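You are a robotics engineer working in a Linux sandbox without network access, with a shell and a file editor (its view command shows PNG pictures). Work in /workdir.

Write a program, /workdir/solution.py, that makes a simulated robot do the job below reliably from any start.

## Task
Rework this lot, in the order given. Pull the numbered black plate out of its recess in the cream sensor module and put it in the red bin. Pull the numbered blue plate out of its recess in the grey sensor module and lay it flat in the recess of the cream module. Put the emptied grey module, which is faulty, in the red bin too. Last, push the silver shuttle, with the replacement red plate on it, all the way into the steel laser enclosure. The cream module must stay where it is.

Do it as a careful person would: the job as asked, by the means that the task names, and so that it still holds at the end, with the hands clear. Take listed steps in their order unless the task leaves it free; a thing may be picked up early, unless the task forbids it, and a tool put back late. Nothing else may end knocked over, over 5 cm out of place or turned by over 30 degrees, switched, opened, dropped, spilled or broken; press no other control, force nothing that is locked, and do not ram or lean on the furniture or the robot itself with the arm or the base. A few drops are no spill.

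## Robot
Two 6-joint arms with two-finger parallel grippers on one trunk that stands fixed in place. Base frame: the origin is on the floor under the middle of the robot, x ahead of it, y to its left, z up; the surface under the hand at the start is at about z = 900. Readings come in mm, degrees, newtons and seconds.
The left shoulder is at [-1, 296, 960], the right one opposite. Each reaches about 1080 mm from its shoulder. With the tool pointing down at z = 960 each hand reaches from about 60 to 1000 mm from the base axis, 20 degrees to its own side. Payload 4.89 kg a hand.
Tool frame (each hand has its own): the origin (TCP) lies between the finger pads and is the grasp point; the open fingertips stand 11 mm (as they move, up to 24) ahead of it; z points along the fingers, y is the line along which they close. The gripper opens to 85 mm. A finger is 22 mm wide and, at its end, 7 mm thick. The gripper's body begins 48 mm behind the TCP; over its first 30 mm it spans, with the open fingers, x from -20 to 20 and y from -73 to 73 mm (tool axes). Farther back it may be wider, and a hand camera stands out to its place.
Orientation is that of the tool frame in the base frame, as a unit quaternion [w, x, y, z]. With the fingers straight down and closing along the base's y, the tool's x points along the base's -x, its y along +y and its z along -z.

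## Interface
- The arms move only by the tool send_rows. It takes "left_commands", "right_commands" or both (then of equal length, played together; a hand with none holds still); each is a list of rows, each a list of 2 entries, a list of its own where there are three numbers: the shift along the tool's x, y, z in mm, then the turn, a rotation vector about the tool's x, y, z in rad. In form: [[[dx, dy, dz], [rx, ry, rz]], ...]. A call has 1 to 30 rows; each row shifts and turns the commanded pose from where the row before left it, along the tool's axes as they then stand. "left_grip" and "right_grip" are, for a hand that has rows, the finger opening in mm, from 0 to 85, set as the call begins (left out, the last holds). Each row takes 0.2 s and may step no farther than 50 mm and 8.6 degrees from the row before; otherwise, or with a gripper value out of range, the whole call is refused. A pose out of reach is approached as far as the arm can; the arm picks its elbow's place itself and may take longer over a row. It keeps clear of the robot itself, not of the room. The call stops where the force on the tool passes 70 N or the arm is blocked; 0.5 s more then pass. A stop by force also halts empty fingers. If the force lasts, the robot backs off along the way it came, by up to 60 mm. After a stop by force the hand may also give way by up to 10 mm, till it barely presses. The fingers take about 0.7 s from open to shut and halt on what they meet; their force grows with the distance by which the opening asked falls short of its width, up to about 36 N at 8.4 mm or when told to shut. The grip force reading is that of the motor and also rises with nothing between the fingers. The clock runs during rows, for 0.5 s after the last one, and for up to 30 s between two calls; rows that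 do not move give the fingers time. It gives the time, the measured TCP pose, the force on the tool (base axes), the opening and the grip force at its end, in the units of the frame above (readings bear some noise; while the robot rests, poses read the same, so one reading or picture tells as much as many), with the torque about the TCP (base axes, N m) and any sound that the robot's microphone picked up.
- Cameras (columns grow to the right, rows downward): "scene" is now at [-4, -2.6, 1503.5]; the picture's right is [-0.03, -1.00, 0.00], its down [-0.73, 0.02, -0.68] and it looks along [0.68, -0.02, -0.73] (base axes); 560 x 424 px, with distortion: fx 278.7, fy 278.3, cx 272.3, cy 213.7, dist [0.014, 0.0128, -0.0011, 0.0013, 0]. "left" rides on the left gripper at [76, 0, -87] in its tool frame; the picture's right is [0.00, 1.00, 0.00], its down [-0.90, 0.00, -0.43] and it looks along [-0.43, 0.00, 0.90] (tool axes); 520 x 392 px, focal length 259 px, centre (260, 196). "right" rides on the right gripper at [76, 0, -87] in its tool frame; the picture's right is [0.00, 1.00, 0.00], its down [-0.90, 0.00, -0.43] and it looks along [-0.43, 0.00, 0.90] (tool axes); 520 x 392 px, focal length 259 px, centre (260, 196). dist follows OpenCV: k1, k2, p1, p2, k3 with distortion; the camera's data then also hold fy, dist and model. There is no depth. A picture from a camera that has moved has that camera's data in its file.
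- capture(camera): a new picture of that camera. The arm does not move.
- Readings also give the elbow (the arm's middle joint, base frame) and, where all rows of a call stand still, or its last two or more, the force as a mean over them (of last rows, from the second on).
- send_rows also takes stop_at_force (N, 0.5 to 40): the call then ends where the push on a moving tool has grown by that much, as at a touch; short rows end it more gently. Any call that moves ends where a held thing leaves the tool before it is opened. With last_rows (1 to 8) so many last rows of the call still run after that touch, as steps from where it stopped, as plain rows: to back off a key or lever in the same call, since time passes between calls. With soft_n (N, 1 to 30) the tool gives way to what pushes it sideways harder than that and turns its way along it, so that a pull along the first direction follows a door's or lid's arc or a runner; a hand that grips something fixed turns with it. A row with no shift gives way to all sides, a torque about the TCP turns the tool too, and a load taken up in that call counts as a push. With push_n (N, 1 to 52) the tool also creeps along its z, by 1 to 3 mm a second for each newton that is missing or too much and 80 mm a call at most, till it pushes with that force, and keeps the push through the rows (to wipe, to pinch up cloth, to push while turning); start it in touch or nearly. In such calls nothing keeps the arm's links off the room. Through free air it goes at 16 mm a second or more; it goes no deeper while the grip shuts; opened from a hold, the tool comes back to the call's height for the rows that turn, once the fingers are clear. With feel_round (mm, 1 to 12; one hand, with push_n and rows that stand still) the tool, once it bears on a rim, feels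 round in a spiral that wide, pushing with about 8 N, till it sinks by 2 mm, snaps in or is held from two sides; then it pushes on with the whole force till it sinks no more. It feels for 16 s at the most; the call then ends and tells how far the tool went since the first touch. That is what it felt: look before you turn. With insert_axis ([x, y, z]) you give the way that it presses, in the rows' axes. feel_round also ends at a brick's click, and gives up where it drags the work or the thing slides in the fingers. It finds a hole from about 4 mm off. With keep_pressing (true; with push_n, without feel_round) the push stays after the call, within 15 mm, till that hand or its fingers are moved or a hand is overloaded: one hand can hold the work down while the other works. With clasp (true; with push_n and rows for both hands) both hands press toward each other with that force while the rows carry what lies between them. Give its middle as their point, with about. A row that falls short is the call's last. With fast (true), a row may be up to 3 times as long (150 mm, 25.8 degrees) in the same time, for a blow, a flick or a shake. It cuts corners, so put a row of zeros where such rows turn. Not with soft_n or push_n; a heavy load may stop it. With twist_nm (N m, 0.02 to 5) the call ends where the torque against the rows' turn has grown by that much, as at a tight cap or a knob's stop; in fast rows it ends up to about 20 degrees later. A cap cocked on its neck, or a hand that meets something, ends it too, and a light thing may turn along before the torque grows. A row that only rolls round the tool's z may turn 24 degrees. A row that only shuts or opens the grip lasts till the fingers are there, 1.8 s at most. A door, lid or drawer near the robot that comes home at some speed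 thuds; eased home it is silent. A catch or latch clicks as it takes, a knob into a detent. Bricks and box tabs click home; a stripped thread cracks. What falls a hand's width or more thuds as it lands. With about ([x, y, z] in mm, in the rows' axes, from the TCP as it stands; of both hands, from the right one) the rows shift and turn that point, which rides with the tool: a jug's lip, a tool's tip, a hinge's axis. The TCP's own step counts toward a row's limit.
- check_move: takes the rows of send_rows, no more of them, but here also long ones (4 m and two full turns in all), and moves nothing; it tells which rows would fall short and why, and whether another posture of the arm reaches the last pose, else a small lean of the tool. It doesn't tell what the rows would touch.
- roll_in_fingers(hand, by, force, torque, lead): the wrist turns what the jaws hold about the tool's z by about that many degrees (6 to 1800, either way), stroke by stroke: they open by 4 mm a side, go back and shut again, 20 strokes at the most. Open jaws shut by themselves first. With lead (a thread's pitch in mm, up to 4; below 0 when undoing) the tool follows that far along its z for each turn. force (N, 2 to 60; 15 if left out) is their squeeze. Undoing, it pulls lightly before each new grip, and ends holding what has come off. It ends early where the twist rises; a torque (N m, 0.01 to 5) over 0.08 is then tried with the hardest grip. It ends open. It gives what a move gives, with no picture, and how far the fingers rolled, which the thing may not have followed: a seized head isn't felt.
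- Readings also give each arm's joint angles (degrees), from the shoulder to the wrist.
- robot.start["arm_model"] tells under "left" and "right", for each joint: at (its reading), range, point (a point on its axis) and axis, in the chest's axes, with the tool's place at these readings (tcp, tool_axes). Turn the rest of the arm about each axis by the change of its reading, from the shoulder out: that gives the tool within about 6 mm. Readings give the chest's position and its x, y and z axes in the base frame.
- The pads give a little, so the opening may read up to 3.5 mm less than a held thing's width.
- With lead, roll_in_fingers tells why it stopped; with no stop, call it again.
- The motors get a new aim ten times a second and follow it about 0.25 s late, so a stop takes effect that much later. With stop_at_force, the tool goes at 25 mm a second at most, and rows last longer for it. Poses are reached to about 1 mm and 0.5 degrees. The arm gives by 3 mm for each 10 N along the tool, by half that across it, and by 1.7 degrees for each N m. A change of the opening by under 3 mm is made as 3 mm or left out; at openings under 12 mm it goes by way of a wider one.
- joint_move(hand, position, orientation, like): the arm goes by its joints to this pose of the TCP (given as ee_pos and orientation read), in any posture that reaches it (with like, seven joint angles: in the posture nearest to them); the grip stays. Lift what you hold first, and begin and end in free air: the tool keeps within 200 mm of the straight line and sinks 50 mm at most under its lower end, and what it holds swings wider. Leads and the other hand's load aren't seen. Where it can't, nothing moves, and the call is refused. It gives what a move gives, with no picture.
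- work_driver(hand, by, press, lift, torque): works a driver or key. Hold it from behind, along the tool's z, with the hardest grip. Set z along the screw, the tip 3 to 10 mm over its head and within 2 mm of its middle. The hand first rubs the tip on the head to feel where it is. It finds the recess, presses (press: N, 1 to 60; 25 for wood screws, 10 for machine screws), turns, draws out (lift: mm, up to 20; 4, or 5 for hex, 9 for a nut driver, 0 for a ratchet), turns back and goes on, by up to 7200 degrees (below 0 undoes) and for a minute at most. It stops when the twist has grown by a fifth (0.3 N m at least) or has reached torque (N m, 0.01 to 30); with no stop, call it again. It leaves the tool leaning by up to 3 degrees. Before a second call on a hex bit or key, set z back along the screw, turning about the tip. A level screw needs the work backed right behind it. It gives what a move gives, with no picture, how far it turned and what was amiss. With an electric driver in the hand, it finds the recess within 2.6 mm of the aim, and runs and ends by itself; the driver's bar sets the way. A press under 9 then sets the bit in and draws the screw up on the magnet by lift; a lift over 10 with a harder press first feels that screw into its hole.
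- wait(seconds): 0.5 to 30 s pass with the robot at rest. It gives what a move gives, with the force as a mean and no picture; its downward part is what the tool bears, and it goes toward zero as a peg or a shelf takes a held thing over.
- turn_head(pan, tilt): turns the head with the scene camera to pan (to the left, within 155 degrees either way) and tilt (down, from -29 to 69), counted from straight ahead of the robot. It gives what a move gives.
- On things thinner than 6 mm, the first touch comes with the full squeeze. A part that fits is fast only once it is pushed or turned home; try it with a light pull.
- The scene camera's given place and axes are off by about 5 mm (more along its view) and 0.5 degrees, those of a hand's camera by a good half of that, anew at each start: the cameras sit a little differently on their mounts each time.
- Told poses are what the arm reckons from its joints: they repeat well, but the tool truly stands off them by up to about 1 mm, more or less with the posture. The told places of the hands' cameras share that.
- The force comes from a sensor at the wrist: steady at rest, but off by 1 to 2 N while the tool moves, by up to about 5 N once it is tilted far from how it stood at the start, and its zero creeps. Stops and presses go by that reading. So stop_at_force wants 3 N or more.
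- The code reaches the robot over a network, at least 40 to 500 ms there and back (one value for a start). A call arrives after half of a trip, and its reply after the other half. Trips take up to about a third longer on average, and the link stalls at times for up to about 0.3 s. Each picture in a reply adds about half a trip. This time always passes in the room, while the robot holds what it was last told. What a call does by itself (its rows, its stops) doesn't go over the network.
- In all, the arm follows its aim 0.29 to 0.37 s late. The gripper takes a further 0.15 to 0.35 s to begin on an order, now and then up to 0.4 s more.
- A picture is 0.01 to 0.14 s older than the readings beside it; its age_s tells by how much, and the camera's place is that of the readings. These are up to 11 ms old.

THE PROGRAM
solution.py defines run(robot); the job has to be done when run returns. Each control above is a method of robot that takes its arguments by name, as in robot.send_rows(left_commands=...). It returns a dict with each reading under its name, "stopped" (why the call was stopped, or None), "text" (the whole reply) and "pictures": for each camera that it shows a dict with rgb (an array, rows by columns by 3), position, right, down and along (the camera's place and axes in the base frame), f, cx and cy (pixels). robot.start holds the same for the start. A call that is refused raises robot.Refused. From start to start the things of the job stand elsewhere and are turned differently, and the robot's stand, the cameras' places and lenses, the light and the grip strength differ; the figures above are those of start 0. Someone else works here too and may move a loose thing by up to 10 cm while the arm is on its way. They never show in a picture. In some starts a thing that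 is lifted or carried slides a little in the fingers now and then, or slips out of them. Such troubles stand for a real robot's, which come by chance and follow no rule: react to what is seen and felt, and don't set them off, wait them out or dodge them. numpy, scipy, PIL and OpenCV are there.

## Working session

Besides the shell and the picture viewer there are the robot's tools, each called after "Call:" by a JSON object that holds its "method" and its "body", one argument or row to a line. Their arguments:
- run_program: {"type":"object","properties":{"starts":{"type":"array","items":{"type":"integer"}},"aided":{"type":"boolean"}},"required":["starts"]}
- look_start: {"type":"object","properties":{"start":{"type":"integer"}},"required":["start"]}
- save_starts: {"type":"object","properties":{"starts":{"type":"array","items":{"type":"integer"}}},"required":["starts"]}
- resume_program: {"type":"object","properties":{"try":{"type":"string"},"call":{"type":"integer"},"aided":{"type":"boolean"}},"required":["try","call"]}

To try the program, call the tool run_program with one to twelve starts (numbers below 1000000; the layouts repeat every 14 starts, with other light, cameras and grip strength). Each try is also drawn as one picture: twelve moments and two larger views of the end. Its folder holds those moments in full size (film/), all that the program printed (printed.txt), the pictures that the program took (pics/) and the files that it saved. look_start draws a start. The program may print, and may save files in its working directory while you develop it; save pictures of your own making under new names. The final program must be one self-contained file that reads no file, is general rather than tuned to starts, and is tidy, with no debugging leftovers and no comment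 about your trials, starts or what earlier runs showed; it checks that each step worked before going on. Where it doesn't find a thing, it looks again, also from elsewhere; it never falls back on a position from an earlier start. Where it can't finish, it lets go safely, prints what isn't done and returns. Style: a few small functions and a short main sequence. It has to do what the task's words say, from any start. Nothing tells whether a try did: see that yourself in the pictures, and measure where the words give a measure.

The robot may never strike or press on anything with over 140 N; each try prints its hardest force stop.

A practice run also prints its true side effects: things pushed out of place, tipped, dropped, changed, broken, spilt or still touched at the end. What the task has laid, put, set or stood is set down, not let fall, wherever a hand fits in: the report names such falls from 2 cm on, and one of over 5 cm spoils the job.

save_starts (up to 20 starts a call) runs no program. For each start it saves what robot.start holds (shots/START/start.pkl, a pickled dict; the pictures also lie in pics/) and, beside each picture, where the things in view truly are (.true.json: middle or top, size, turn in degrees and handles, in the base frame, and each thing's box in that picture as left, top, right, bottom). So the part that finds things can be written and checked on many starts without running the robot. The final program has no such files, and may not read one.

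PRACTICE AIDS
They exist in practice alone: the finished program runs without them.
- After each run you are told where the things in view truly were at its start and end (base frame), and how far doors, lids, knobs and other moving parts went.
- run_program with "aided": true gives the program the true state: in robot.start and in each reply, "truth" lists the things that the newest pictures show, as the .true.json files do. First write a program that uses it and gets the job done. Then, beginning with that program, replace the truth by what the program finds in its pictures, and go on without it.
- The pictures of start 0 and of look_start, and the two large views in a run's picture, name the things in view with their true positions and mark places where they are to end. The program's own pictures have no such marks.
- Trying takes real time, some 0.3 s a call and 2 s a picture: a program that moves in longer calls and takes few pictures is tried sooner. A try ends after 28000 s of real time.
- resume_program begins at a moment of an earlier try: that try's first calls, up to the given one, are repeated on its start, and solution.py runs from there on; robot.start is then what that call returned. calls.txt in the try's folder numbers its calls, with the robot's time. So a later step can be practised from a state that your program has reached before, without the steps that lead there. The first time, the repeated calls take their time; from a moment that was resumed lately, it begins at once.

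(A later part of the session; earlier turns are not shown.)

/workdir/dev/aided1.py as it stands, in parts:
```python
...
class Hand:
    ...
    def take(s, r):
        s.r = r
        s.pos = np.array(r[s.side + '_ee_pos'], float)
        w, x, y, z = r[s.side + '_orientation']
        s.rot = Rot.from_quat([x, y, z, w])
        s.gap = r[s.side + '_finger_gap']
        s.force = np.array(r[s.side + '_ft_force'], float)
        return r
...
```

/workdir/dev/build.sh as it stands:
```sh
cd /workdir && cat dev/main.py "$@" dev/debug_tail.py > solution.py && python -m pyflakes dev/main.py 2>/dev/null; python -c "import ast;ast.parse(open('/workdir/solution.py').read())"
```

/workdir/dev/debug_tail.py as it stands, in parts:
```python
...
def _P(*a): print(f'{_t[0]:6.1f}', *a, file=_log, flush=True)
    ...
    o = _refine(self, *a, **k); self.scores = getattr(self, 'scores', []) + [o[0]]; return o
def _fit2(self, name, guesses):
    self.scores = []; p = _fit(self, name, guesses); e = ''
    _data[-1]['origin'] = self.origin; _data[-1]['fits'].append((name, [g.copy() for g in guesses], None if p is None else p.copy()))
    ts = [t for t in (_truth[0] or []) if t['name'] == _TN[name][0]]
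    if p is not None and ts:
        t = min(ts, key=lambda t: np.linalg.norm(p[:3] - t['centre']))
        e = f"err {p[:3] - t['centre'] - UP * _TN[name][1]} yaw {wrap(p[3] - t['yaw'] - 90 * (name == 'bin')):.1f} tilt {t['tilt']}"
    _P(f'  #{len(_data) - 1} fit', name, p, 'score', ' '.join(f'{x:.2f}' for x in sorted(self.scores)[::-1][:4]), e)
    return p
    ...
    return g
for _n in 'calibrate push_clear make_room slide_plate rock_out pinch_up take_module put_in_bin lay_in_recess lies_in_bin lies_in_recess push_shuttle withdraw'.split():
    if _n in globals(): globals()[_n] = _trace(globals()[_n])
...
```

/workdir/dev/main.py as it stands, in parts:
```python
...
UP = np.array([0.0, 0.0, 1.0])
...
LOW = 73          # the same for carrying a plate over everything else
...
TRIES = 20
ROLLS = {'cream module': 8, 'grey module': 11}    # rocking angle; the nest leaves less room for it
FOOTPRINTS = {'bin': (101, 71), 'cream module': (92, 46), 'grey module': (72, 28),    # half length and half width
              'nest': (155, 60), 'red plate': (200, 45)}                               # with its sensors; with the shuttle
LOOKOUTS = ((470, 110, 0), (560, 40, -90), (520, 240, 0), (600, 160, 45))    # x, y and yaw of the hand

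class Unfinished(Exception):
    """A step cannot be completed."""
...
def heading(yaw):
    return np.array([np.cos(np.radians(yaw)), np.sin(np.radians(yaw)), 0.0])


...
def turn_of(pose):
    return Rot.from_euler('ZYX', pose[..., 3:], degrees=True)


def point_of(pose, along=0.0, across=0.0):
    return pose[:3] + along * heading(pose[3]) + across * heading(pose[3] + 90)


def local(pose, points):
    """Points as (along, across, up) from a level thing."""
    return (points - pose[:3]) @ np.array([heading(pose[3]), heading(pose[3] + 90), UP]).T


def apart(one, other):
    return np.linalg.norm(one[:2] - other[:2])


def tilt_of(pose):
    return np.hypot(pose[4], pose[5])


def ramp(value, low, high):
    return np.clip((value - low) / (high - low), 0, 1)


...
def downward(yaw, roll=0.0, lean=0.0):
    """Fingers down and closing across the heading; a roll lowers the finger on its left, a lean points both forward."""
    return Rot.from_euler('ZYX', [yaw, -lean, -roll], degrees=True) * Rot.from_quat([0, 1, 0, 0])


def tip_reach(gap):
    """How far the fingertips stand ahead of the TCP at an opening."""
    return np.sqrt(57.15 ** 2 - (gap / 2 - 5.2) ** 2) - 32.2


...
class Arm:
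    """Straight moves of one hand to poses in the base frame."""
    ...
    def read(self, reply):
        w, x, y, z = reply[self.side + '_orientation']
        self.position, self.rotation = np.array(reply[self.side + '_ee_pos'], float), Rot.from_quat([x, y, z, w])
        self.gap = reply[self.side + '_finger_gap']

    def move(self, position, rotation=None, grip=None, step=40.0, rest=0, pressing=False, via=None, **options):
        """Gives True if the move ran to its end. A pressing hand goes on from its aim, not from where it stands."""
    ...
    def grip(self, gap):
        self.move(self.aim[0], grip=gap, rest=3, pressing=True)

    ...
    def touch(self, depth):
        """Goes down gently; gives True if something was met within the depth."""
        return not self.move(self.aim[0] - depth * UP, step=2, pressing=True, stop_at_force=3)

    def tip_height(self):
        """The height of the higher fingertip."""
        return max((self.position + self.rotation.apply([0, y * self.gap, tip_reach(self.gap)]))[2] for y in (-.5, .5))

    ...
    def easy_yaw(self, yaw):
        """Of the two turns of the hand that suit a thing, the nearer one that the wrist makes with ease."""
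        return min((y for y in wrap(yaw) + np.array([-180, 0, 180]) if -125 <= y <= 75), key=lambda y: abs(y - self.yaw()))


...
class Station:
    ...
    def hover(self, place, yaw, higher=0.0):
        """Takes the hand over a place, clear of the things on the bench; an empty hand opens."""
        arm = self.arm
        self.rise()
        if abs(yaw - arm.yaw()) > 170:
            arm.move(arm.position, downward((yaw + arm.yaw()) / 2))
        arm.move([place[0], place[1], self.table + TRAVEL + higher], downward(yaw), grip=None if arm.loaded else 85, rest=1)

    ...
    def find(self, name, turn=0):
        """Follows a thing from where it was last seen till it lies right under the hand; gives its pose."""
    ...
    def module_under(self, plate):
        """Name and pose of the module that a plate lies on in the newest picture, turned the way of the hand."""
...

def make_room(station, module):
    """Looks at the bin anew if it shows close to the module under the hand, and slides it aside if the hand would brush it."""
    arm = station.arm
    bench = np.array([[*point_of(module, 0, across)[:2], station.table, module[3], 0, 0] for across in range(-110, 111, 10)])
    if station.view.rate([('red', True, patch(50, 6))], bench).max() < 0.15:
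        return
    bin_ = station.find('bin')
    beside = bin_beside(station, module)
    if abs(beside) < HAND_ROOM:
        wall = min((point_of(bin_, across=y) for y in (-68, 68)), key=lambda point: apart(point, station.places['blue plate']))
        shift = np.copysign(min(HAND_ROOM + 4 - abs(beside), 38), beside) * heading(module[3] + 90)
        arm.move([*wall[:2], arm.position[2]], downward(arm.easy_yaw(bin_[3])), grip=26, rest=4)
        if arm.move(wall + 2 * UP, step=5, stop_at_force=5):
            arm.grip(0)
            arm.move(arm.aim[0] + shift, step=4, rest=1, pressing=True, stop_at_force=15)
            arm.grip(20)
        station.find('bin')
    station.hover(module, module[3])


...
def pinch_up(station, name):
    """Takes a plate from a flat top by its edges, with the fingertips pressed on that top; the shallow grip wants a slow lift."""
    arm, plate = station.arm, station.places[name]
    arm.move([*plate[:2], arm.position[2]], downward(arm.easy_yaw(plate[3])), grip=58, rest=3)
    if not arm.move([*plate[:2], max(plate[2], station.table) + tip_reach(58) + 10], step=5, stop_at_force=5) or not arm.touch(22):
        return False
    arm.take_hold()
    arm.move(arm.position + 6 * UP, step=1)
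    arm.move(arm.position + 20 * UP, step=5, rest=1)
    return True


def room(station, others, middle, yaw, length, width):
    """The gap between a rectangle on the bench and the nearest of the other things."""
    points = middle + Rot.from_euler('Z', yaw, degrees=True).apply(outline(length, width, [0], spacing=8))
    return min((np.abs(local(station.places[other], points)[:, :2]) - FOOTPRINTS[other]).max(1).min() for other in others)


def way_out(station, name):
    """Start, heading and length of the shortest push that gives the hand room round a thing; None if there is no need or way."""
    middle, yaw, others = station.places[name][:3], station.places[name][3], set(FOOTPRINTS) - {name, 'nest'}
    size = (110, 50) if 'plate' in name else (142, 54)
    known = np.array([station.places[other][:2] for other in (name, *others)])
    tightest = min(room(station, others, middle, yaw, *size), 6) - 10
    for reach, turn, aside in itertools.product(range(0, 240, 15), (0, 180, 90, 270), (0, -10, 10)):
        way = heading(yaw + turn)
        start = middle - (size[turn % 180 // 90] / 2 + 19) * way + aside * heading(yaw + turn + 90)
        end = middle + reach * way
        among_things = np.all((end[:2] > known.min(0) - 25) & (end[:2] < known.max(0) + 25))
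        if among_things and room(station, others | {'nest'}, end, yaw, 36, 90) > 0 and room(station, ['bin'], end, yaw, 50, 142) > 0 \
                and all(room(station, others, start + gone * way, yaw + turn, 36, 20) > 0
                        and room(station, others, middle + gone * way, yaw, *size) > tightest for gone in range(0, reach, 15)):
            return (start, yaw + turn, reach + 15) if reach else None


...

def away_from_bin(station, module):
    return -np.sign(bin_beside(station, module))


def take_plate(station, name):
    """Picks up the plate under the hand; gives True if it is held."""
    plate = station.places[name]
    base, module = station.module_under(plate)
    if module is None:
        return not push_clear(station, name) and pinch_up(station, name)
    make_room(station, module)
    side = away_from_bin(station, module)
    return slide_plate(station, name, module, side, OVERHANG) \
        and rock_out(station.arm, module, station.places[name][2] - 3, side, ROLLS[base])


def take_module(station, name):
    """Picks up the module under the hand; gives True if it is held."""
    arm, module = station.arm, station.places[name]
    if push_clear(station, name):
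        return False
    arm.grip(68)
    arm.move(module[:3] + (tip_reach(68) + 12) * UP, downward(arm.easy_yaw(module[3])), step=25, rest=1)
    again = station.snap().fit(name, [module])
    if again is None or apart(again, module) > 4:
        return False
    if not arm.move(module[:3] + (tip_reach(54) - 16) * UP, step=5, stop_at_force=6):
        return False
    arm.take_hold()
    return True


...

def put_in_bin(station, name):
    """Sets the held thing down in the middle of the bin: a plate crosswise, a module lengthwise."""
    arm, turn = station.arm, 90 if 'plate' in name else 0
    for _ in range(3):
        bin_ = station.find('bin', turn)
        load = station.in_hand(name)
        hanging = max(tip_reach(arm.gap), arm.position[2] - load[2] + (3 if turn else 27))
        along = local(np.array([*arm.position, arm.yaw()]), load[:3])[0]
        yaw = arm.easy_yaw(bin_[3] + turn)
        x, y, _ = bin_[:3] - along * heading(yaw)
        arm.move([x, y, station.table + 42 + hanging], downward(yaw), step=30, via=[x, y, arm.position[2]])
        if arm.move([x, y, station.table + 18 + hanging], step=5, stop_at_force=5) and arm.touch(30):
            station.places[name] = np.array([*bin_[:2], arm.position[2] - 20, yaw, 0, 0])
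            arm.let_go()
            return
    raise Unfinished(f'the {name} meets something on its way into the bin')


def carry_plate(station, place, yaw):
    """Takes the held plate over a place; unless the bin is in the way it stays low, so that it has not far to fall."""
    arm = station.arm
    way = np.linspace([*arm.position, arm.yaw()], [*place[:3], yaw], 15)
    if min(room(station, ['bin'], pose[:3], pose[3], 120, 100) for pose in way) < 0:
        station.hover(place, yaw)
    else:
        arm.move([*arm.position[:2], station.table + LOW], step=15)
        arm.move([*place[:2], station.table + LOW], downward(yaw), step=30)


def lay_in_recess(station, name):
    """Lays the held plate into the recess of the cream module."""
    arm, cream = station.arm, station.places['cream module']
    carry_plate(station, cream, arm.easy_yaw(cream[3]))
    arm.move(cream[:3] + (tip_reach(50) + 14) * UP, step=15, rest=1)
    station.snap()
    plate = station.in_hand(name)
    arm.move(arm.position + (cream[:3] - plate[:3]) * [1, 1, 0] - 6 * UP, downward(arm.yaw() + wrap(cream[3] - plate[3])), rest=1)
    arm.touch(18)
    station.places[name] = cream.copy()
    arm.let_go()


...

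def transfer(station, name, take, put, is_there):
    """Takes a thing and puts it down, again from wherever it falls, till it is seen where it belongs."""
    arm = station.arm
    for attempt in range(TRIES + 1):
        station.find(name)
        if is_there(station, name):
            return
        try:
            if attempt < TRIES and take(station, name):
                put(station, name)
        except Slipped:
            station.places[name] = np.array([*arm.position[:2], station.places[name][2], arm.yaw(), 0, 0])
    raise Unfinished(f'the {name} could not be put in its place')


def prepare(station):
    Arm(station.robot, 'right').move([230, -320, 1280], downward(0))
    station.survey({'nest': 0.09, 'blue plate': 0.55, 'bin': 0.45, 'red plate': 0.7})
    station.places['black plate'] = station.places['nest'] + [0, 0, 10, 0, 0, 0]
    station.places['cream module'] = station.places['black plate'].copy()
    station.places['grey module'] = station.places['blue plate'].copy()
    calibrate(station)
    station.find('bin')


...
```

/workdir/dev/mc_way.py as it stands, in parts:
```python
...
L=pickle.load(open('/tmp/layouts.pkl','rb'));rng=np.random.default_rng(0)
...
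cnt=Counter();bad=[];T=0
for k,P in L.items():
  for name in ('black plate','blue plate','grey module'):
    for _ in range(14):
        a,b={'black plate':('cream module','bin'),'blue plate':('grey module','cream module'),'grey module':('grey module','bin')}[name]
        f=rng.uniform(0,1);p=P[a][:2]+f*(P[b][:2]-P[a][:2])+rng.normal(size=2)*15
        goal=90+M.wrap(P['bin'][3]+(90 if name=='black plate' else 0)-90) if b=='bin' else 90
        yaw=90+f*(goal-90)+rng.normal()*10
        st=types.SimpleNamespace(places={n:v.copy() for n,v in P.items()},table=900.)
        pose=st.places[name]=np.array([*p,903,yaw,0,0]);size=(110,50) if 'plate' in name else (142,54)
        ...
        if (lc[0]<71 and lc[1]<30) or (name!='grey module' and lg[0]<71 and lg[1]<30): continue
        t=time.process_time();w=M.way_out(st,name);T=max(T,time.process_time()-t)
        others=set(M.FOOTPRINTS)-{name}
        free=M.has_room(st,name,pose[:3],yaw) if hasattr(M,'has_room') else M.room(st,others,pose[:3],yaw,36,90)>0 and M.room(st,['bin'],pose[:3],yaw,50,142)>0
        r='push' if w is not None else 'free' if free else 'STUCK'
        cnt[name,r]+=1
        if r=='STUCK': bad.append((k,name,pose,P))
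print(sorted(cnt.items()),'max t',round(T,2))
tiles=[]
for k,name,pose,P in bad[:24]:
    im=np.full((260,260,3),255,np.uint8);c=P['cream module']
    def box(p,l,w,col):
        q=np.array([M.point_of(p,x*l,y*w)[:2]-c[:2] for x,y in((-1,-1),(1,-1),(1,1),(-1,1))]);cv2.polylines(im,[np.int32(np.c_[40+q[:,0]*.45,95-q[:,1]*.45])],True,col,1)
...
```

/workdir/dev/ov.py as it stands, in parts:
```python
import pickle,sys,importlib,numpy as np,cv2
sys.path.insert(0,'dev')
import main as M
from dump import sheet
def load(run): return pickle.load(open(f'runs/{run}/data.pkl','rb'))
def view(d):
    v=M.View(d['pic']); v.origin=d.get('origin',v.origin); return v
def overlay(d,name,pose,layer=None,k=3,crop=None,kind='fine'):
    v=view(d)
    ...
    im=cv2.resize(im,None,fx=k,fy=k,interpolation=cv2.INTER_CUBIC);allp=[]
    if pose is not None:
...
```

View /tmp/o.png

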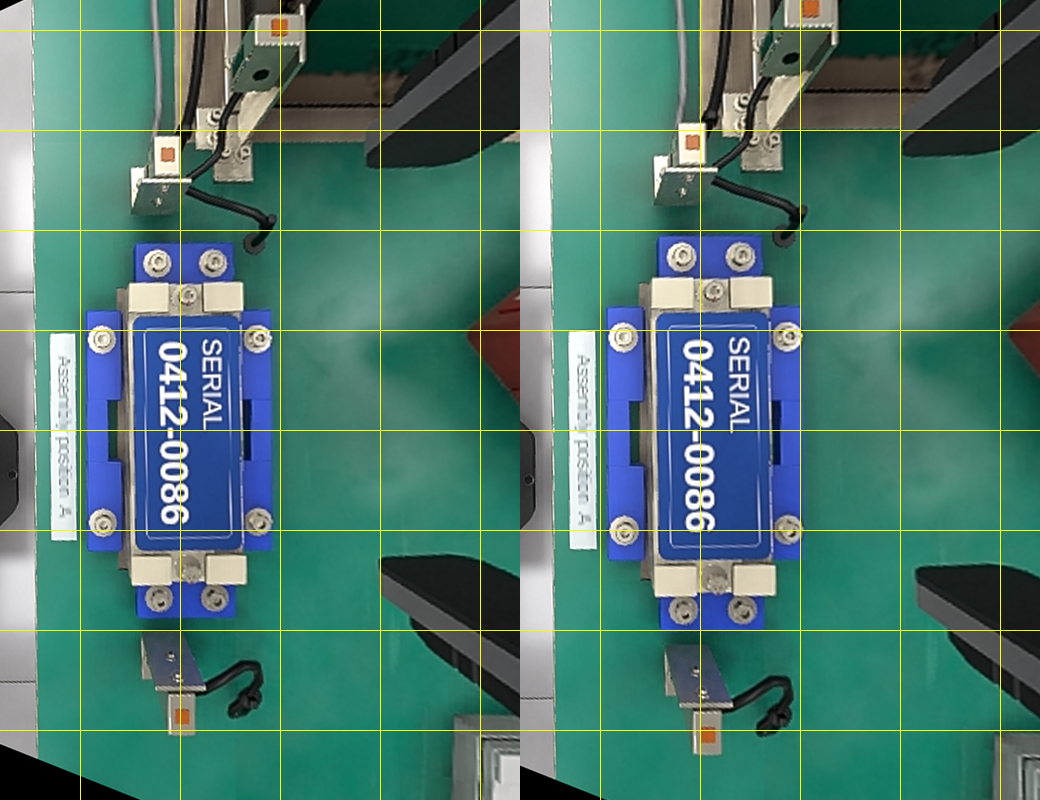

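```bash
cd /workdir && python - <<'E'
s=open('dev/main.py').read()
def rep(a,b):
    global s
    assert s.count(a)==1,(s.count(a),a)
    s=s.replace(a,b)
rep(s[s.index("FOOTPRINTS = "):s.index("LOOKOUTS = ")],"""FOOTPRINTS = {'bin': (101, 71), 'grey module': (72, 28),           # half length and half width
              'cream module': (157, 47), 'red plate': (200, 45)}    # with the nest and its sensors; with the shuttle
""")
rep("range(-110, 111, 10)","range(-160, 161, 10)")
rep("""step=5, stop_at_force=5) or not arm.touch(22):
        return False
""","""step=5, stop_at_force=5):
        return False
    if not arm.touch(22) or arm.tip_height() > plate[2] + 3:
        return False
""")
rep(s[s.index("def way_out"):s.index("def away_from_bin")],'''def within_bench(station, name, point):
    """How far inside the part of the bench that is known to be there a point is."""
    known = np.array([station.places[other][:2] for other in (name, *FOOTPRINTS)] + [station.places['cream module'][:2] + [0, 60]])
    return min(*point[:2] - known.min(0), *known.max(0) - point[:2]) + 25


def drag_flat(station, name):
    """Draws a plate that leans on something downhill with the shut fingertips, off its prop; gives True if it did."""
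    arm, plate = station.arm, station.places[name]
    normal = turn_of(plate).apply(UP)
    toward = np.degrees(np.arctan2(normal[1], normal[0]))
    if tilt_of(plate) < 8 or plate[2] < station.table + 6 or within_bench(station, name, plate[:3] + 45 * heading(toward)) < 0:
        return False
    uphill = turn_of(plate).inv().apply(-heading(toward)) * [1, 1, 0]
    spot = plate[:3] + turn_of(plate).apply(uphill / np.abs(uphill / [46, 17, 1]).max()) + 11 * heading(toward)
    arm.move([*spot[:2], arm.position[2]], downward(arm.easy_yaw(toward)), grip=0, rest=4)
    arm.move(spot + (tip_reach(0) + 10) * UP, step=5, stop_at_force=4)
    arm.touch(20)
    arm.move(arm.position + 56 * heading(toward), step=2, push_n=5)
    station.places[name][:3] += 25 * heading(toward)
    return True


def way_out(station, name, wanted):
    """Start, heading and length of the shortest push that leaves the hand the wanted room round a thing, or the most it can."""
    middle, yaw, others = station.places[name][:3], station.places[name][3], set(FOOTPRINTS) - {name}
    size = (110, 50) if 'plate' in name else (142, 54)

    def merit(place):
        return min(room(station, others, place, yaw, 28, size[1] + 30), room(station, ['bin'], place, yaw, 46, 138), wanted)

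    best, push = merit(middle) + 2, None
    tightest = min(room(station, others, middle, yaw, *size), 2) - 6
    for turn, aside in itertools.product((0, 180, 90, 270), (0, -6, 6)):
        way = heading(yaw + turn)
        start = middle - (size[turn % 180 // 90] / 2 + 16) * way + aside * heading(yaw + turn + 90)
        for reach in range(0, 250, 10):
            end = middle + reach * way
            if room(station, others, start + reach * way, yaw + turn, 28, 20) < 0 \\
                    or room(station, others, end, yaw, *size) < tightest or within_bench(station, name, end) < 0:
                break
            value = merit(end) - (reach + 4 * abs(aside)) / 200
            if value > best:
                best, push = value, (start, yaw + turn, reach + 10)
    return push


def push_clear(station, name, wanted):
    """Pushes a thing out from between others with the shut fingertips, leaning away from the bin; gives True if it did."""
    arm, push = station.arm, way_out(station, name, wanted)
    if push is None:
        return False
    start, toward, reach = push
    yaw = arm.easy_yaw(toward)
    cramped = ramp(room(station, ['bin'], start + reach / 2 * heading(toward), yaw, reach + 40, 10), 65, 20)
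    rotation = downward(yaw, roll=-25 * cramped * np.sign((station.places['bin'][:3] - start) @ heading(yaw + 90)))
    start = np.array([*start[:2], station.table + 8]) - rotation.apply([0, 0, tip_reach(0)])
    arm.move([*start[:2], arm.position[2]], rotation, grip=0, rest=4)
    if arm.move(start, step=5, stop_at_force=5) and arm.touch(12):
        arm.move(arm.aim[0] + 0.7 * UP, pressing=True)
        arm.move(arm.aim[0] + reach * heading(toward), step=5, pressing=True, stop_at_force=12)
        station.places[name][:2] += (arm.position - start)[:2]
    return True


''')
rep(s[s.index("def take_plate"):s.index("    make_room(station, module)\n")],'''def take_plate(station, name, failures):
    """Picks up the plate under the hand, or gets it ready for that, in another way after each failure; gives True if it is held."""
    plate = station.places[name]
    base, module = station.module_under(plate)
    if module is None:
        if failures % 3 == 0 and drag_flat(station, name):
            return False
        if failures % 3 < 2 and plate[2] < station.table + 20 and push_clear(station, name, 5 + 4 * failures):
            return False
        return pinch_up(station, name)
''')
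rep("def take_module(station, name):","def take_module(station, name, failures):")
rep("    if push_clear(station, name):\n","    if failures % 3 < 2 and push_clear(station, name, 5 + 4 * failures):\n")
rep("""def put_in_bin(station, name):
    \"\"\"Sets the held thing down in the middle of the bin: a plate crosswise, a module lengthwise.\"\"\"
    arm, turn = station.arm, 90 if 'plate' in name else 0
""","""def passes_bin(station, way):
    \"\"\"Tells whether a plate that is carried low, through poses (x, y, z, yaw) of the hand, keeps clear of the bin.\"\"\"
    return all(room(station, ['bin'], pose[:3], pose[3], 120, 106) > 0 for pose in way)


def leave_nest(station):
    \"\"\"Takes the held plate sideways from over the nest before it is raised, for the bench ends close behind the nest.\"\"\"
    arm, cream = station.arm, station.places['cream module']
    for across in range(100, 0, -10):
        place = point_of(cream, 0, -away_from_bin(station, cream) * across)
        if passes_bin(station, [np.array([*place, arm.yaw()])]):
            arm.move([*place[:2], arm.position[2]], step=30)
            return


def put_in_bin(station, name):
    \"\"\"Sets the held thing down in the middle of the bin: a plate crosswise, a module lengthwise.\"\"\"
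    arm, turn = station.arm, 90 if 'plate' in name else 0
    if apart(arm.position, station.places['cream module']) < 20:
        leave_nest(station)
""")
rep(s[s.index("def carry_plate"):s.index("def lay_in_recess")],'''def carry_plate(station, place, yaw):
    """Takes the held plate over a place, if it can round the bin rather than over it, so that it has not far to fall."""
    arm, z = station.arm, station.table + LOW
    start, end = np.array([*arm.position[:2], z, arm.yaw()]), np.array([*place[:2], z, yaw])
    for detour in (0, 20, 40):
        middle = np.array([*(start + end)[:3] / 2, yaw])
        middle[:2] += detour * (middle - station.places['bin'][:4])[:2] / apart(middle, station.places['bin'])
        if passes_bin(station, [*np.linspace(start, middle, 8), *np.linspace(middle, end, 8)]):
            arm.move(start[:3], step=15)
            arm.move(end[:3], downward(yaw), step=30, via=middle[:3])
            return
    station.hover(place, yaw)


''')
rep(s[s.index("def transfer"):s.index("def prepare")],'''def transfer(station, name, take, put, is_there):
    """Takes a thing and puts it down, again from wherever it falls, till it is seen where it belongs."""
    arm, before, failures = station.arm, None, 0
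    for attempt in range(TRIES + 1):
        pose = station.find(name).copy()
        if is_there(station, name):
            return
        failures = failures + 1 if attempt and apart(pose, before) < 5 else 0
        before = pose
        try:
            if attempt < TRIES and take(station, name, failures):
                put(station, name)
        except Slipped:
            station.places[name] = np.array([*arm.position[:2], pose[2], arm.yaw(), 0, 0])
            station.find('bin')
    raise Unfinished(f'the {name} could not be put in its place')


''')
open('dev/main.py','w').write(s)
m=open('dev/mc_way.py').read()
m=m.replace("t=time.process_time();w=M.way_out(st,name);T=max(T,time.process_time()-t)","""others=set(M.FOOTPRINTS)-{name}
        for o in others-{'bin'}:
            sg=np.sign(M.local(P[o],pose[:3])[1])
            while M.room(st,[o],pose[:3],yaw,*size)<-1: pose[:3]+=sg*M.heading(P[o][3]+90)
        if M.room(st,others,pose[:3],yaw,*size)<-3: continue
        p0=pose.copy();k2=0
        for k2 in range(4):
            t=time.process_time();w=M.way_out(st,name,5);T=max(T,time.process_time()-t)
            if w is None: break
            pose[:3]+=(w[2]-5)*M.heading(w[1])""")
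m=m.replace(m[m.index("        free=M.has"):m.index("        cnt[name")],"        free=min(M.room(st,others,pose[:3],yaw,28,size[1]+30),M.room(st,['bin'],pose[:3],yaw,46,138))>-1\n        r=f'{k2} pushes' if free else 'STUCK'\n")
m=m.replace("for _ in range(14)","for _ in range(25)")
m+='''
for k,P in L.items():
    st=types.SimpleNamespace(places=P);s=np.array([*P['grey module'][:3],90]);e=np.array([*P['cream module'][:3],90]);o=None
    for detour in (40,20,0):
        m=(s+e)/2;m[:2]+=detour*(m-P['bin'][:4])[:2]/M.apart(m,P['bin'])
        if M.passes_bin(st,[*np.linspace(s,m,8),*np.linspace(m,e,8)]): o=detour
    print(k[-3:],o,end='; ')
'''
open('dev/mc_way.py','w').write(m)
E
python dev/mc_way.py
```

```text
[(('black plate', '0 pushes'), 40), (('black plate', '1 pushes'), 60), (('black plate', '2 pushes'), 5), (('black plate', '3 pushes'), 2), (('black plate', 'STUCK'), 18), (('blue plate', '0 pushes'), 37), (('blue plate', '1 pushes'), 178), (('blue plate', '2 pushes'), 4), (('blue plate', '3 pushes'), 1), (('blue plate', 'STUCK'), 8), (('grey module', '0 pushes'), 139), (('grey module', '1 pushes'), 16)] max t 0.2
112 0; 113 0; 114 0; 115 0; 116 0; 117 0; 118 0; 119 None; 120 None; 121 40; 122 0; 123 0; 111 None; 101 0; 105 None; 104 0; 
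```

View /tmp/o.png

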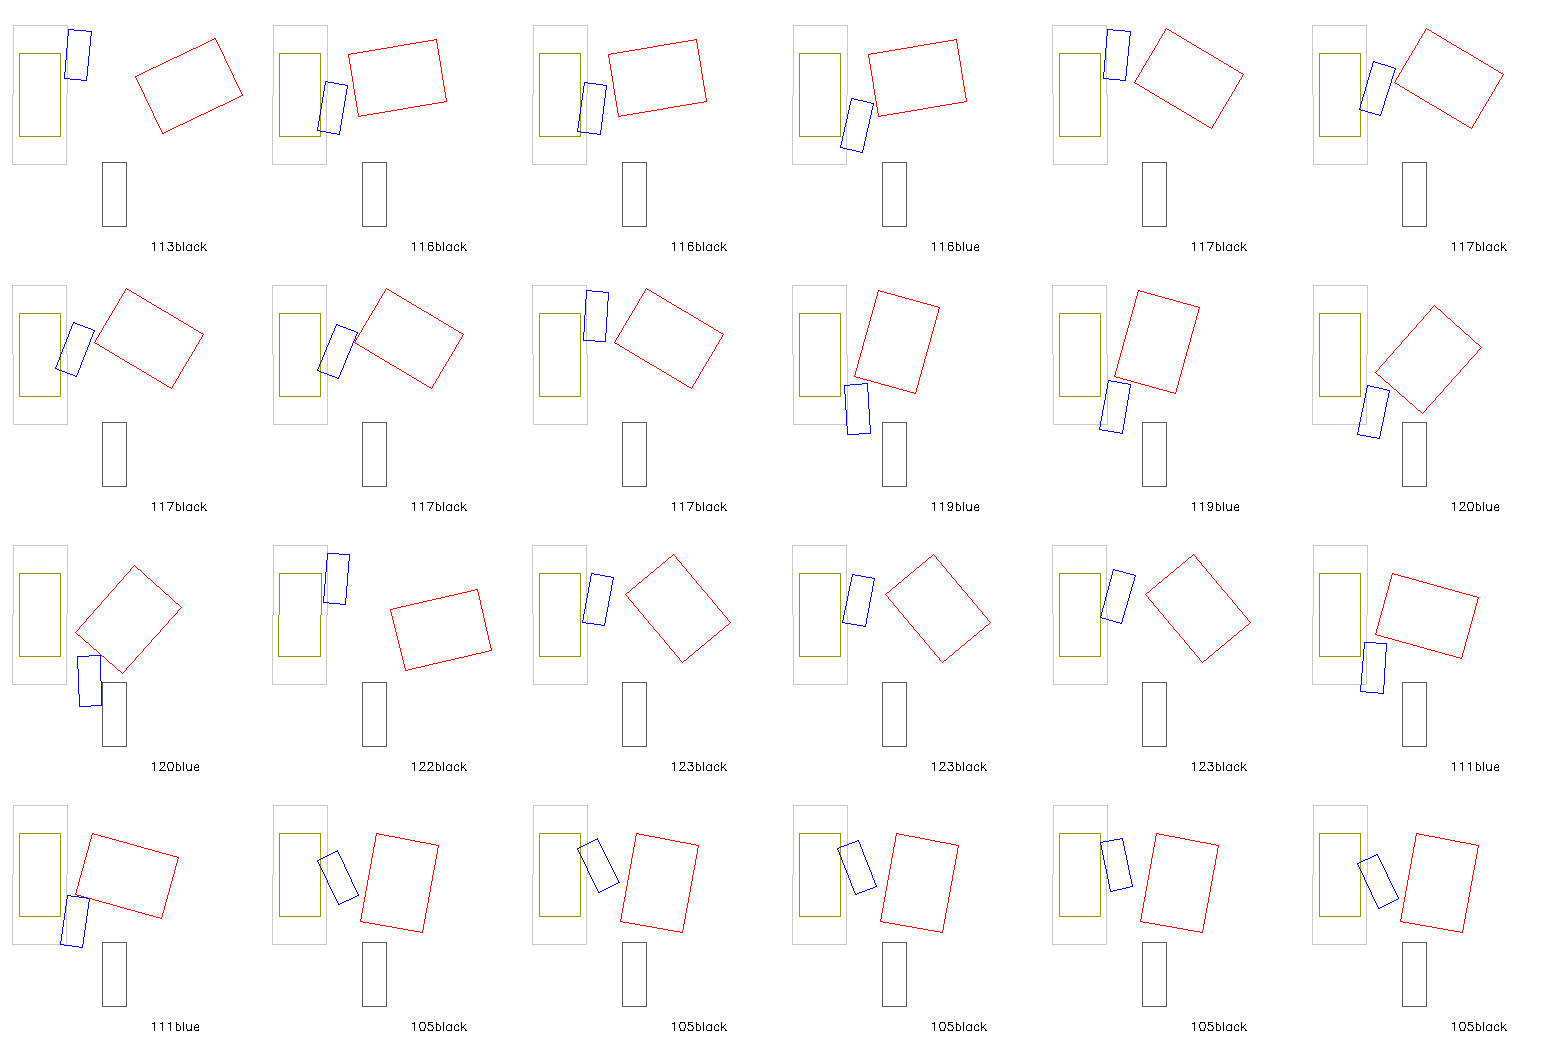

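```bash
cd /workdir && python - <<'E'
s=open('dev/main.py').read()
def rep(a,b):
    global s
    assert s.count(a)==1,(s.count(a),a)
    s=s.replace(a,b)
rep("""    for turn, aside in itertools.product((0, 180, 90, 270), (0, -6, 6)):
        way = heading(yaw + turn)
        start = middle - (size[turn % 180 // 90] / 2 + 16) * way + aside * heading(yaw + turn + 90)
""","""    for turn, slant in itertools.product((0, 180, 90, 270), (0, -7, 7, -14, 14, -21, 21)):
        way = heading(yaw + turn + slant)
        start = middle - (size[turn % 180 // 90] / 2 + 16) / np.cos(np.radians(slant)) * way
""")
rep("(reach + 4 * abs(aside)) / 200","(reach + 3 * abs(slant)) / 200")
rep("(start, yaw + turn, reach + 10)","(start, yaw + turn, (reach + 8) * way)")
rep('"""Start, heading and length of the shortest push','"""Start, hand heading and shift of the shortest push')
rep("start, toward, reach = push","start, toward, shift = push")
rep("start + reach / 2 * heading(toward), yaw, reach + 40, 10)","start + shift / 2, yaw, np.linalg.norm(shift) + 40, 10)")
rep("arm.aim[0] + reach * heading(toward), step=5","arm.aim[0] + shift, step=5")
rep("    return all(room(station, ['bin'], pose[:3], pose[3], 120, 106) > 0 for pose in way)","    return all(room(station, ['bin'], pose[:3], pose[3], *size) > 0 for pose in way for size in ((120, 62), (46, 106)))")
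rep("for detour in (0, 20, 40):","for detour in (0, 15, 30, 45):")
open('dev/main.py','w').write(s)
m=open('dev/mc_way.py').read()
m=m.replace("pose[:3]+=(w[2]-5)*M.heading(w[1])","pose[:3]+=w[2]*(1-5/np.linalg.norm(w[2]))").replace("(40,20,0)","(45,30,15,0)")
open('dev/mc_way.py','w').write(m)
E
python dev/mc_way.py
```

```text
[(('black plate', '0 pushes'), 40), (('black plate', '1 pushes'), 83), (('black plate', '2 pushes'), 2), (('blue plate', '0 pushes'), 35), (('blue plate', '1 pushes'), 191), (('blue plate', '2 pushes'), 1), (('blue plate', 'STUCK'), 1), (('grey module', '0 pushes'), 139), (('grey module', '1 pushes'), 16)] max t 0.34
112 0; 113 0; 114 0; 115 0; 116 0; 117 0; 118 0; 119 None; 120 45; 121 15; 122 0; 123 0; 111 45; 101 0; 105 30; 104 0; 
```

View /tmp/o.png

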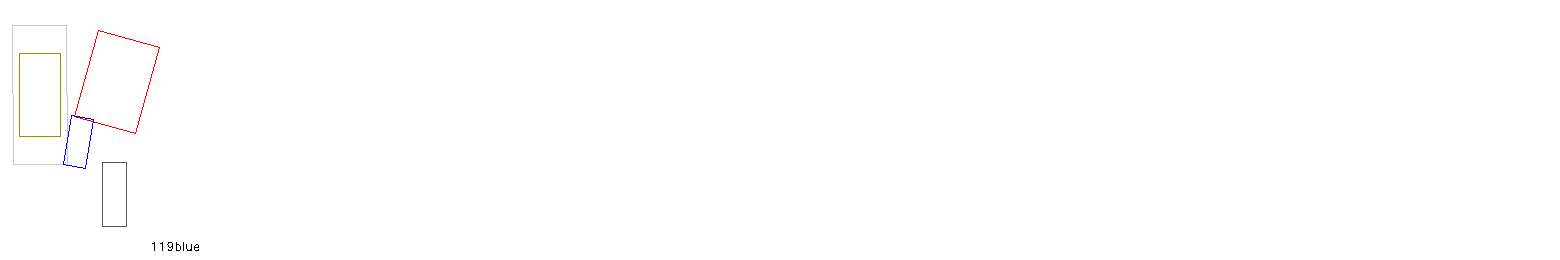

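```bash
cd /workdir && sed -i 's/for detour in (0, 15, 30, 45):/for detour in range(0, 61, 15):/' dev/main.py && sed -i "s/'calibrate push_clear/'calibrate drag_flat push_clear/" dev/debug_tail.py && cat > dev/x_stress.py <<'E'

TRIES = 30
_rng = np.random.default_rng()
_drops = {'black plate': 3, 'blue plate': 3, 'grey module': 1}
_plan = {}
_move0 = Arm.move
def _move(arm, position, rotation=None, **k):
    if not (arm.loaded and _plan):
        return _move0(arm, position, rotation, **k)
    st = _plan['station']
    pts = [arm.position.copy()] + ([np.array(k['via'], float)] if k.get('via') is not None else []) + [np.array(position, float)]
    for a, b in zip(pts, pts[1:]):
        for f in np.linspace(0, 1, int(apart(a, b) / 3) + 1)[1:]:
            p = a + f * (b - a); _plan['left'] -= 3
            if _plan['left'] < 0 or (np.abs(local(st.places['bin'], p))[:2] - [99, 70]).max() < 40 and _plan['bin']:
                rot = arm.rotation * Rot.from_rotvec((arm.rotation.inv() * (rotation or arm.aim[1])).as_rotvec() * f) * Rot.from_euler('Z', _rng.normal() * 4, degrees=True)
                name = _plan['name']; _plan.clear(); _drops[name] -= 1
                _move0(arm, p, rot, step=30, via=a if a is not pts[0] else None)
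                arm.loaded = False; arm.grip(70)
                _P('=== DROPPED', name, p, 'from cream', (p - st.places['cream module'][:3])[:2])
                raise Slipped
    return _move0(arm, position, rotation, **k)
Arm.move = _move
def _dropping(put, goal):
    def g(station, name):
        _plan.clear()
        if _drops[name] > 0:
            d = apart(station.arm.position, station.places[goal])
            left = _rng.uniform(0, max(d - 130, 60)) if goal == 'bin' else _rng.choice([_rng.uniform(0, d), d - _rng.uniform(30, 110)])
            _plan.update(station=station, name=name, left=left, bin=goal == 'bin')
        try: return put(station, name)
        finally: _plan.clear()
    g.__name__ = put.__name__
    return g
put_in_bin = _dropping(put_in_bin, 'bin'); lay_in_recess = _dropping(lay_in_recess, 'cream module')
def push_shuttle(station): pass
E
sh dev/build.sh dev/x_stress.py
cat > dev/brief.sh <<'E'
for r in "$@"; do echo "## $r"; grep -v "lies_in_\|make_room\|fit bin\|push_clear -> False\|push_clear [bg]\|drag_flat -> False\|drag_flat [b]\|module None\|fit cream\|slide_plate b\|slide_plate -> True\|rock_out [0-9]\|pinch_up b\|take_module g\|stop touch\|put_in_bin [bg]\|lay_in_recess b\|calibrate\|shift" runs/$r/log.txt | sed -E 's/ score ([0-9.]+)[0-9. ]*/ s \1 /; s/ +/ /g; s/ F \[.*//; s/stopped in row.*left the tool[^[]*/LEFT /; s/ err \[[^]]*\] yaw [-0-9.]*//; s/ fit / /; s/([0-9])\.[0-9]( |\])/\1\2/g' | cut -c1-120; done
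E
```

```text
(no output)
```

Call:
{"method": "run_program", "body": {
  "starts": [124,125,126],
  "aided": true
}}

```text
start 124: the program crashed; ended at 16 s after 6 calls; force stops 0; side effects: none; picture: runs/026_start124/film.png
truly, at the start (base frame, mm): marked plate middle [475.0, 251.0, 923.0], turned -90.0 degrees; reject bin middle [752.0, 286.0, 945.0], turned 133.0 degrees; marked plate middle [640.0, 30.0, 925.0], turned -90.0 degrees; recess of the cream module top [475.0, 251.0, 922.0], turned -90.0 degrees; sensor module middle [640.0, 30.0, 913.0], turned -90.0 degrees; marking shuttle middle [661.0, -234.0, 948.0], slid to 150.0 (shut 0.0, open 150.0); sensor module middle [475.0, 251.0, 911.0], turned -90.0 degrees; laser shutter middle [664.0, -331.0, 1098.0], slid to 99.2 (shut 0.0, open 100.0)
truly, at the end (base frame, mm): marked plate middle [475.0, 251.0, 923.0], turned -90.0 degrees; reject bin middle [752.0, 286.0, 945.0], turned 133.0 degrees; marked plate middle [640.0, 30.0, 925.0], turned -90.0 degrees; recess of the cream module top [475.0, 251.0, 922.0], turned -90.0 degrees; sensor module middle [640.0, 30.0, 913.0], turned -90.0 degrees; marking shuttle middle [661.0, -234.0, 948.0], slid to 150.0 (shut 0.0, open 150.0); sensor module middle [475.0, 251.0, 911.0], turned -90.0 degrees; right lid screw of the cream module middle [475.0, 187.0, 928.0], turned to 0.0 degrees (shut 0.0, open 1800.0); left lid screw of the cream module middle [475.0, 315.0, 928.0], turned to 0.0 degrees (shut 0.0, open 1800.0); right lid screw of the grey module middle [640.0, -34.0, 930.0], turned to 0.0 degrees (shut 0.0, open 1800.0); blue slotted tray middle [647.0, 567.0, 930.0], turned -90.0 degrees
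truly, parts that move: marking shuttle slides from 0 (shut) to 150 (open) mm: 150 at the start, 150 to 150 on the way, 150 at the end; laser shutter slides from 0 (shut) to 100 (open) mm: 99.2 at the start, 99.2 to 99.2 on the way, 99.2 at the end; left lid screw of the cream module turns from 0 (shut) to 1800 (open) degrees: 0 at the start, 0 to 0 on the way, 0 at the end; right lid screw of the cream module turns from 0 (shut) to 1800 (open) degrees: 0 at the start, 0 to 0 on the way, 0 at the end; right lid screw of the grey module turns from 0 (shut) to 1800 (open) degrees: 0 at the start, 0 to 0 on the way, 0 at the end
Traceback (most recent call last):
  File "solution.py", line 869, in run
    try: _run(_Spy(robot))
         ~~~~^^^^^^^^^^^^^
  File "solution.py", line 781, in run
    steps[0][0](station)
    ~~~~~~~~~~~^^^^^^^^^
  File "solution.py", line 714, in prepare
    calibrate(station)
    ~~~~~~~~~^^^^^^^^^
  File "solution.py", line 859, in g
    try: o = f(*a, **k)
             ~^^^^^^^^^
  File "solution.py", line 387, in calibrate
    first, rotation = station.find('black plate'), arm.rotation
                      ~~~~~~~~~~~~^^^^^^^^^^^^^^^
  File "solution.py", line 354, in find
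    pose = self.look_down(name, guess, arm.easy_yaw(guess[3] + turn))
  File "solution.py", line 346, in look_down
    pose = self.snap().fit(name, [guess], margin=0.22)
TypeError: _fit2() got an unexpected keyword argument 'margin'

start 125: the program crashed; ended at 13 s after 5 calls; force stops 0; side effects: none; picture: runs/026_start125/film.png
truly, at the start (base frame, mm): marked plate middle [475.0, 251.0, 923.0], turned -90.0 degrees; reject bin middle [641.0, 247.0, 945.0], turned 71.0 degrees; marked plate middle [640.0, 30.0, 925.0], turned -90.0 degrees; recess of the cream module top [475.0, 251.0, 922.0], turned -90.0 degrees; sensor module middle [640.0, 30.0, 913.0], turned -90.0 degrees; marking shuttle middle [661.0, -234.0, 948.0], slid to 150.0 (shut 0.0, open 150.0); sensor module middle [475.0, 251.0, 911.0], turned -90.0 degrees; laser shutter middle [664.0, -331.0, 1098.0], slid to 99.2 (shut 0.0, open 100.0)
truly, at the end (base frame, mm): marked plate middle [475.0, 251.0, 923.0], turned -90.0 degrees; reject bin middle [641.0, 247.0, 945.0], turned 71.0 degrees; marked plate middle [640.0, 30.0, 925.0], turned -90.0 degrees; recess of the cream module top [475.0, 251.0, 922.0], turned -90.0 degrees; sensor module middle [640.0, 30.0, 913.0], turned -90.0 degrees; marking shuttle middle [661.0, -234.0, 948.0], slid to 150.0 (shut 0.0, open 150.0); sensor module middle [475.0, 251.0, 911.0], turned -90.0 degrees; right lid screw of the cream module middle [475.0, 187.0, 928.0], turned to 0.0 degrees (shut 0.0, open 1800.0); left lid screw of the cream module middle [475.0, 315.0, 928.0], turned to 0.0 degrees (shut 0.0, open 1800.0); right lid screw of the grey module middle [640.0, -34.0, 930.0], turned to 0.0 degrees (shut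 0.0, open 1800.0); blue slotted tray middle [647.0, 567.0, 930.0], turned -90.0 degrees
truly, parts that move: marking shuttle slides from 0 (shut) to 150 (open) mm: 150 at the start, 150 to 150 on the way, 150 at the end; laser shutter slides from 0 (shut) to 100 (open) mm: 99.2 at the start, 99.2 to 99.2 on the way, 99.2 at the end; left lid screw of the cream module turns from 0 (shut) to 1800 (open) degrees: 0 at the start, 0 to 0 on the way, 0 at the end; right lid screw of the cream module turns from 0 (shut) to 1800 (open) degrees: 0 at the start, 0 to 0 on the way, 0 at the end; right lid screw of the grey module turns from 0 (shut) to 1800 (open) degrees: 0 at the start, 0 to 0 on the way, 0 at the end
Traceback (most recent call last):
  File "solution.py", line 869, in run
    try: _run(_Spy(robot))
         ~~~~^^^^^^^^^^^^^
  File "solution.py", line 781, in run
    steps[0][0](station)
    ~~~~~~~~~~~^^^^^^^^^
  File "solution.py", line 714, in prepare
    calibrate(station)
    ~~~~~~~~~^^^^^^^^^
  File "solution.py", line 859, in g
    try: o = f(*a, **k)
             ~^^^^^^^^^
  File "solution.py", line 387, in calibrate
    first, rotation = station.find('black plate'), arm.rotation
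                      ~~~~~~~~~~~~^^^^^^^^^^^^^^^
  File "solution.py", line 354, in find
    pose = self.look_down(name, guess, arm.easy_yaw(guess[3] + turn))
  File "solution.py", line 346, in look_down
    pose = self.snap().fit(name, [guess], margin=0.22)
TypeError: _fit2() got an unexpected keyword argument 'margin'

start 126: the program crashed; ended at 13 s after 6 calls; force stops 0; side effects: none; picture: runs/026_start126/film.png
truly, at the start (base frame, mm): marked plate middle [425.0, 201.0, 923.0], turned -90.0 degrees; reject bin middle [748.0, 214.0, 945.0], turned -176.0 degrees; marked plate middle [590.0, -20.0, 925.0], turned -90.0 degrees; recess of the cream module top [425.0, 201.0, 922.0], turned -90.0 degrees; sensor module middle [590.0, -20.0, 913.0], turned -90.0 degrees; marking shuttle middle [611.0, -284.0, 948.0], slid to 150.0 (shut 0.0, open 150.0); sensor module middle [425.0, 201.0, 911.0], turned -90.0 degrees; left lid screw of the cream module middle [425.0, 265.0, 928.0], turned to 0.0 degrees (shut 0.0, open 1800.0); right lid screw of the cream module middle [425.0, 137.0, 928.0], turned to 0.0 degrees (shut 0.0, open 1800.0); left lid screw of the grey module middle [590.0, 44.0, 930.0], turned to 0.0 degrees (shut 0.0, open 1800.0); blue slotted tray middle [597.0, 517.0, 930.0], turned -90.0 degrees; laser shutter middle [614.0, -381.0, 1098.0], slid to 99.2 (shut 0.0, open 100.0); right lid screw of the grey module middle [590.0, -84.0, 930.0], turned to 0.0 degrees (shut 0.0, open 1800.0); black feed box middle [679.0, 537.0, 935.0], turned -90.0 degrees
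truly, at the end (base frame, mm): marked plate middle [425.0, 201.0, 923.0], turned -90.0 degrees; reject bin middle [748.0, 214.0, 945.0], turned -176.0 degrees; marked plate middle [590.0, -20.0, 925.0], turned -90.0 degrees; recess of the cream module top [425.0, 201.0, 922.0], turned -90.0 degrees; sensor module middle [590.0, -20.0, 913.0], turned -90.0 degrees; marking shuttle middle [611.0, -284.0, 948.0], slid to 150.0 (shut 0.0, open 150.0); sensor module middle [425.0, 201.0, 911.0], turned -90.0 degrees; right lid screw of the cream module middle [425.0, 137.0, 928.0], turned to 0.0 degrees (shut 0.0, open 1800.0); left lid screw of the cream module middle [425.0, 265.0, 928.0], turned to 0.0 degrees (shut 0.0, open 1800.0); right lid screw of the grey module middle [590.0, -84.0, 930.0], turned to 0.0 degrees (shut 0.0, open 1800.0); blue slotted tray middle [597.0, 517.0, 930.0], turned -90.0 degrees; laser shutter middle [614.0, -381.0, 1098.0], slid to 99.2 (shut 0.0, open 100.0)
truly, parts that move: marking shuttle slides from 0 (shut) to 150 (open) mm: 150 at the start, 150 to 150 on the way, 150 at the end; left lid screw of the cream module turns from 0 (shut) to 1800 (open) degrees: 0 at the start, 0 to 0 on the way, 0 at the end; right lid screw of the cream module turns from 0 (shut) to 1800 (open) degrees: 0 at the start, 0 to 0 on the way, 0 at the end; left lid screw of the grey module turns from 0 (shut) to 1800 (open) degrees: 0 at the start, 0 to 0 on the way, 0 at the end; laser shutter slides from 0 (shut) to 100 (open) mm: 99.2 at the start, 99.2 to 99.2 on the way, 99.2 at the end; right lid screw of the grey module turns from 0 (shut) to 1800 (open) degrees: 0 at the start, 0 to 0 on the way, 0 at the end
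Traceback (most recent call last):
  File "solution.py", line 869, in run
    try: _run(_Spy(robot))
         ~~~~^^^^^^^^^^^^^
  File "solution.py", line 781, in run
    steps[0][0](station)
    ~~~~~~~~~~~^^^^^^^^^
  File "solution.py", line 714, in prepare
    calibrate(station)
    ~~~~~~~~~^^^^^^^^^
  File "solution.py", line 859, in g
    try: o = f(*a, **k)
             ~^^^^^^^^^
  File "solution.py", line 387, in calibrate
    first, rotation = station.find('black plate'), arm.rotation
                      ~~~~~~~~~~~~^^^^^^^^^^^^^^^
  File "solution.py", line 354, in find
    pose = self.look_down(name, guess, arm.easy_yaw(guess[3] + turn))
  File "solution.py", line 346, in look_down
    pose = self.snap().fit(name, [guess], margin=0.22)
TypeError: _fit2() got an unexpected keyword argument 'margin'
```

```bash
cd /workdir && sed -i 's/def _fit2(self, name, guesses):/def _fit2(self, name, guesses, **k):/; s/p = _fit(self, name, guesses);/p = _fit(self, name, guesses, **k);/' dev/debug_tail.py && sh dev/build.sh dev/x_stress.py
```

```text
(no output)
```

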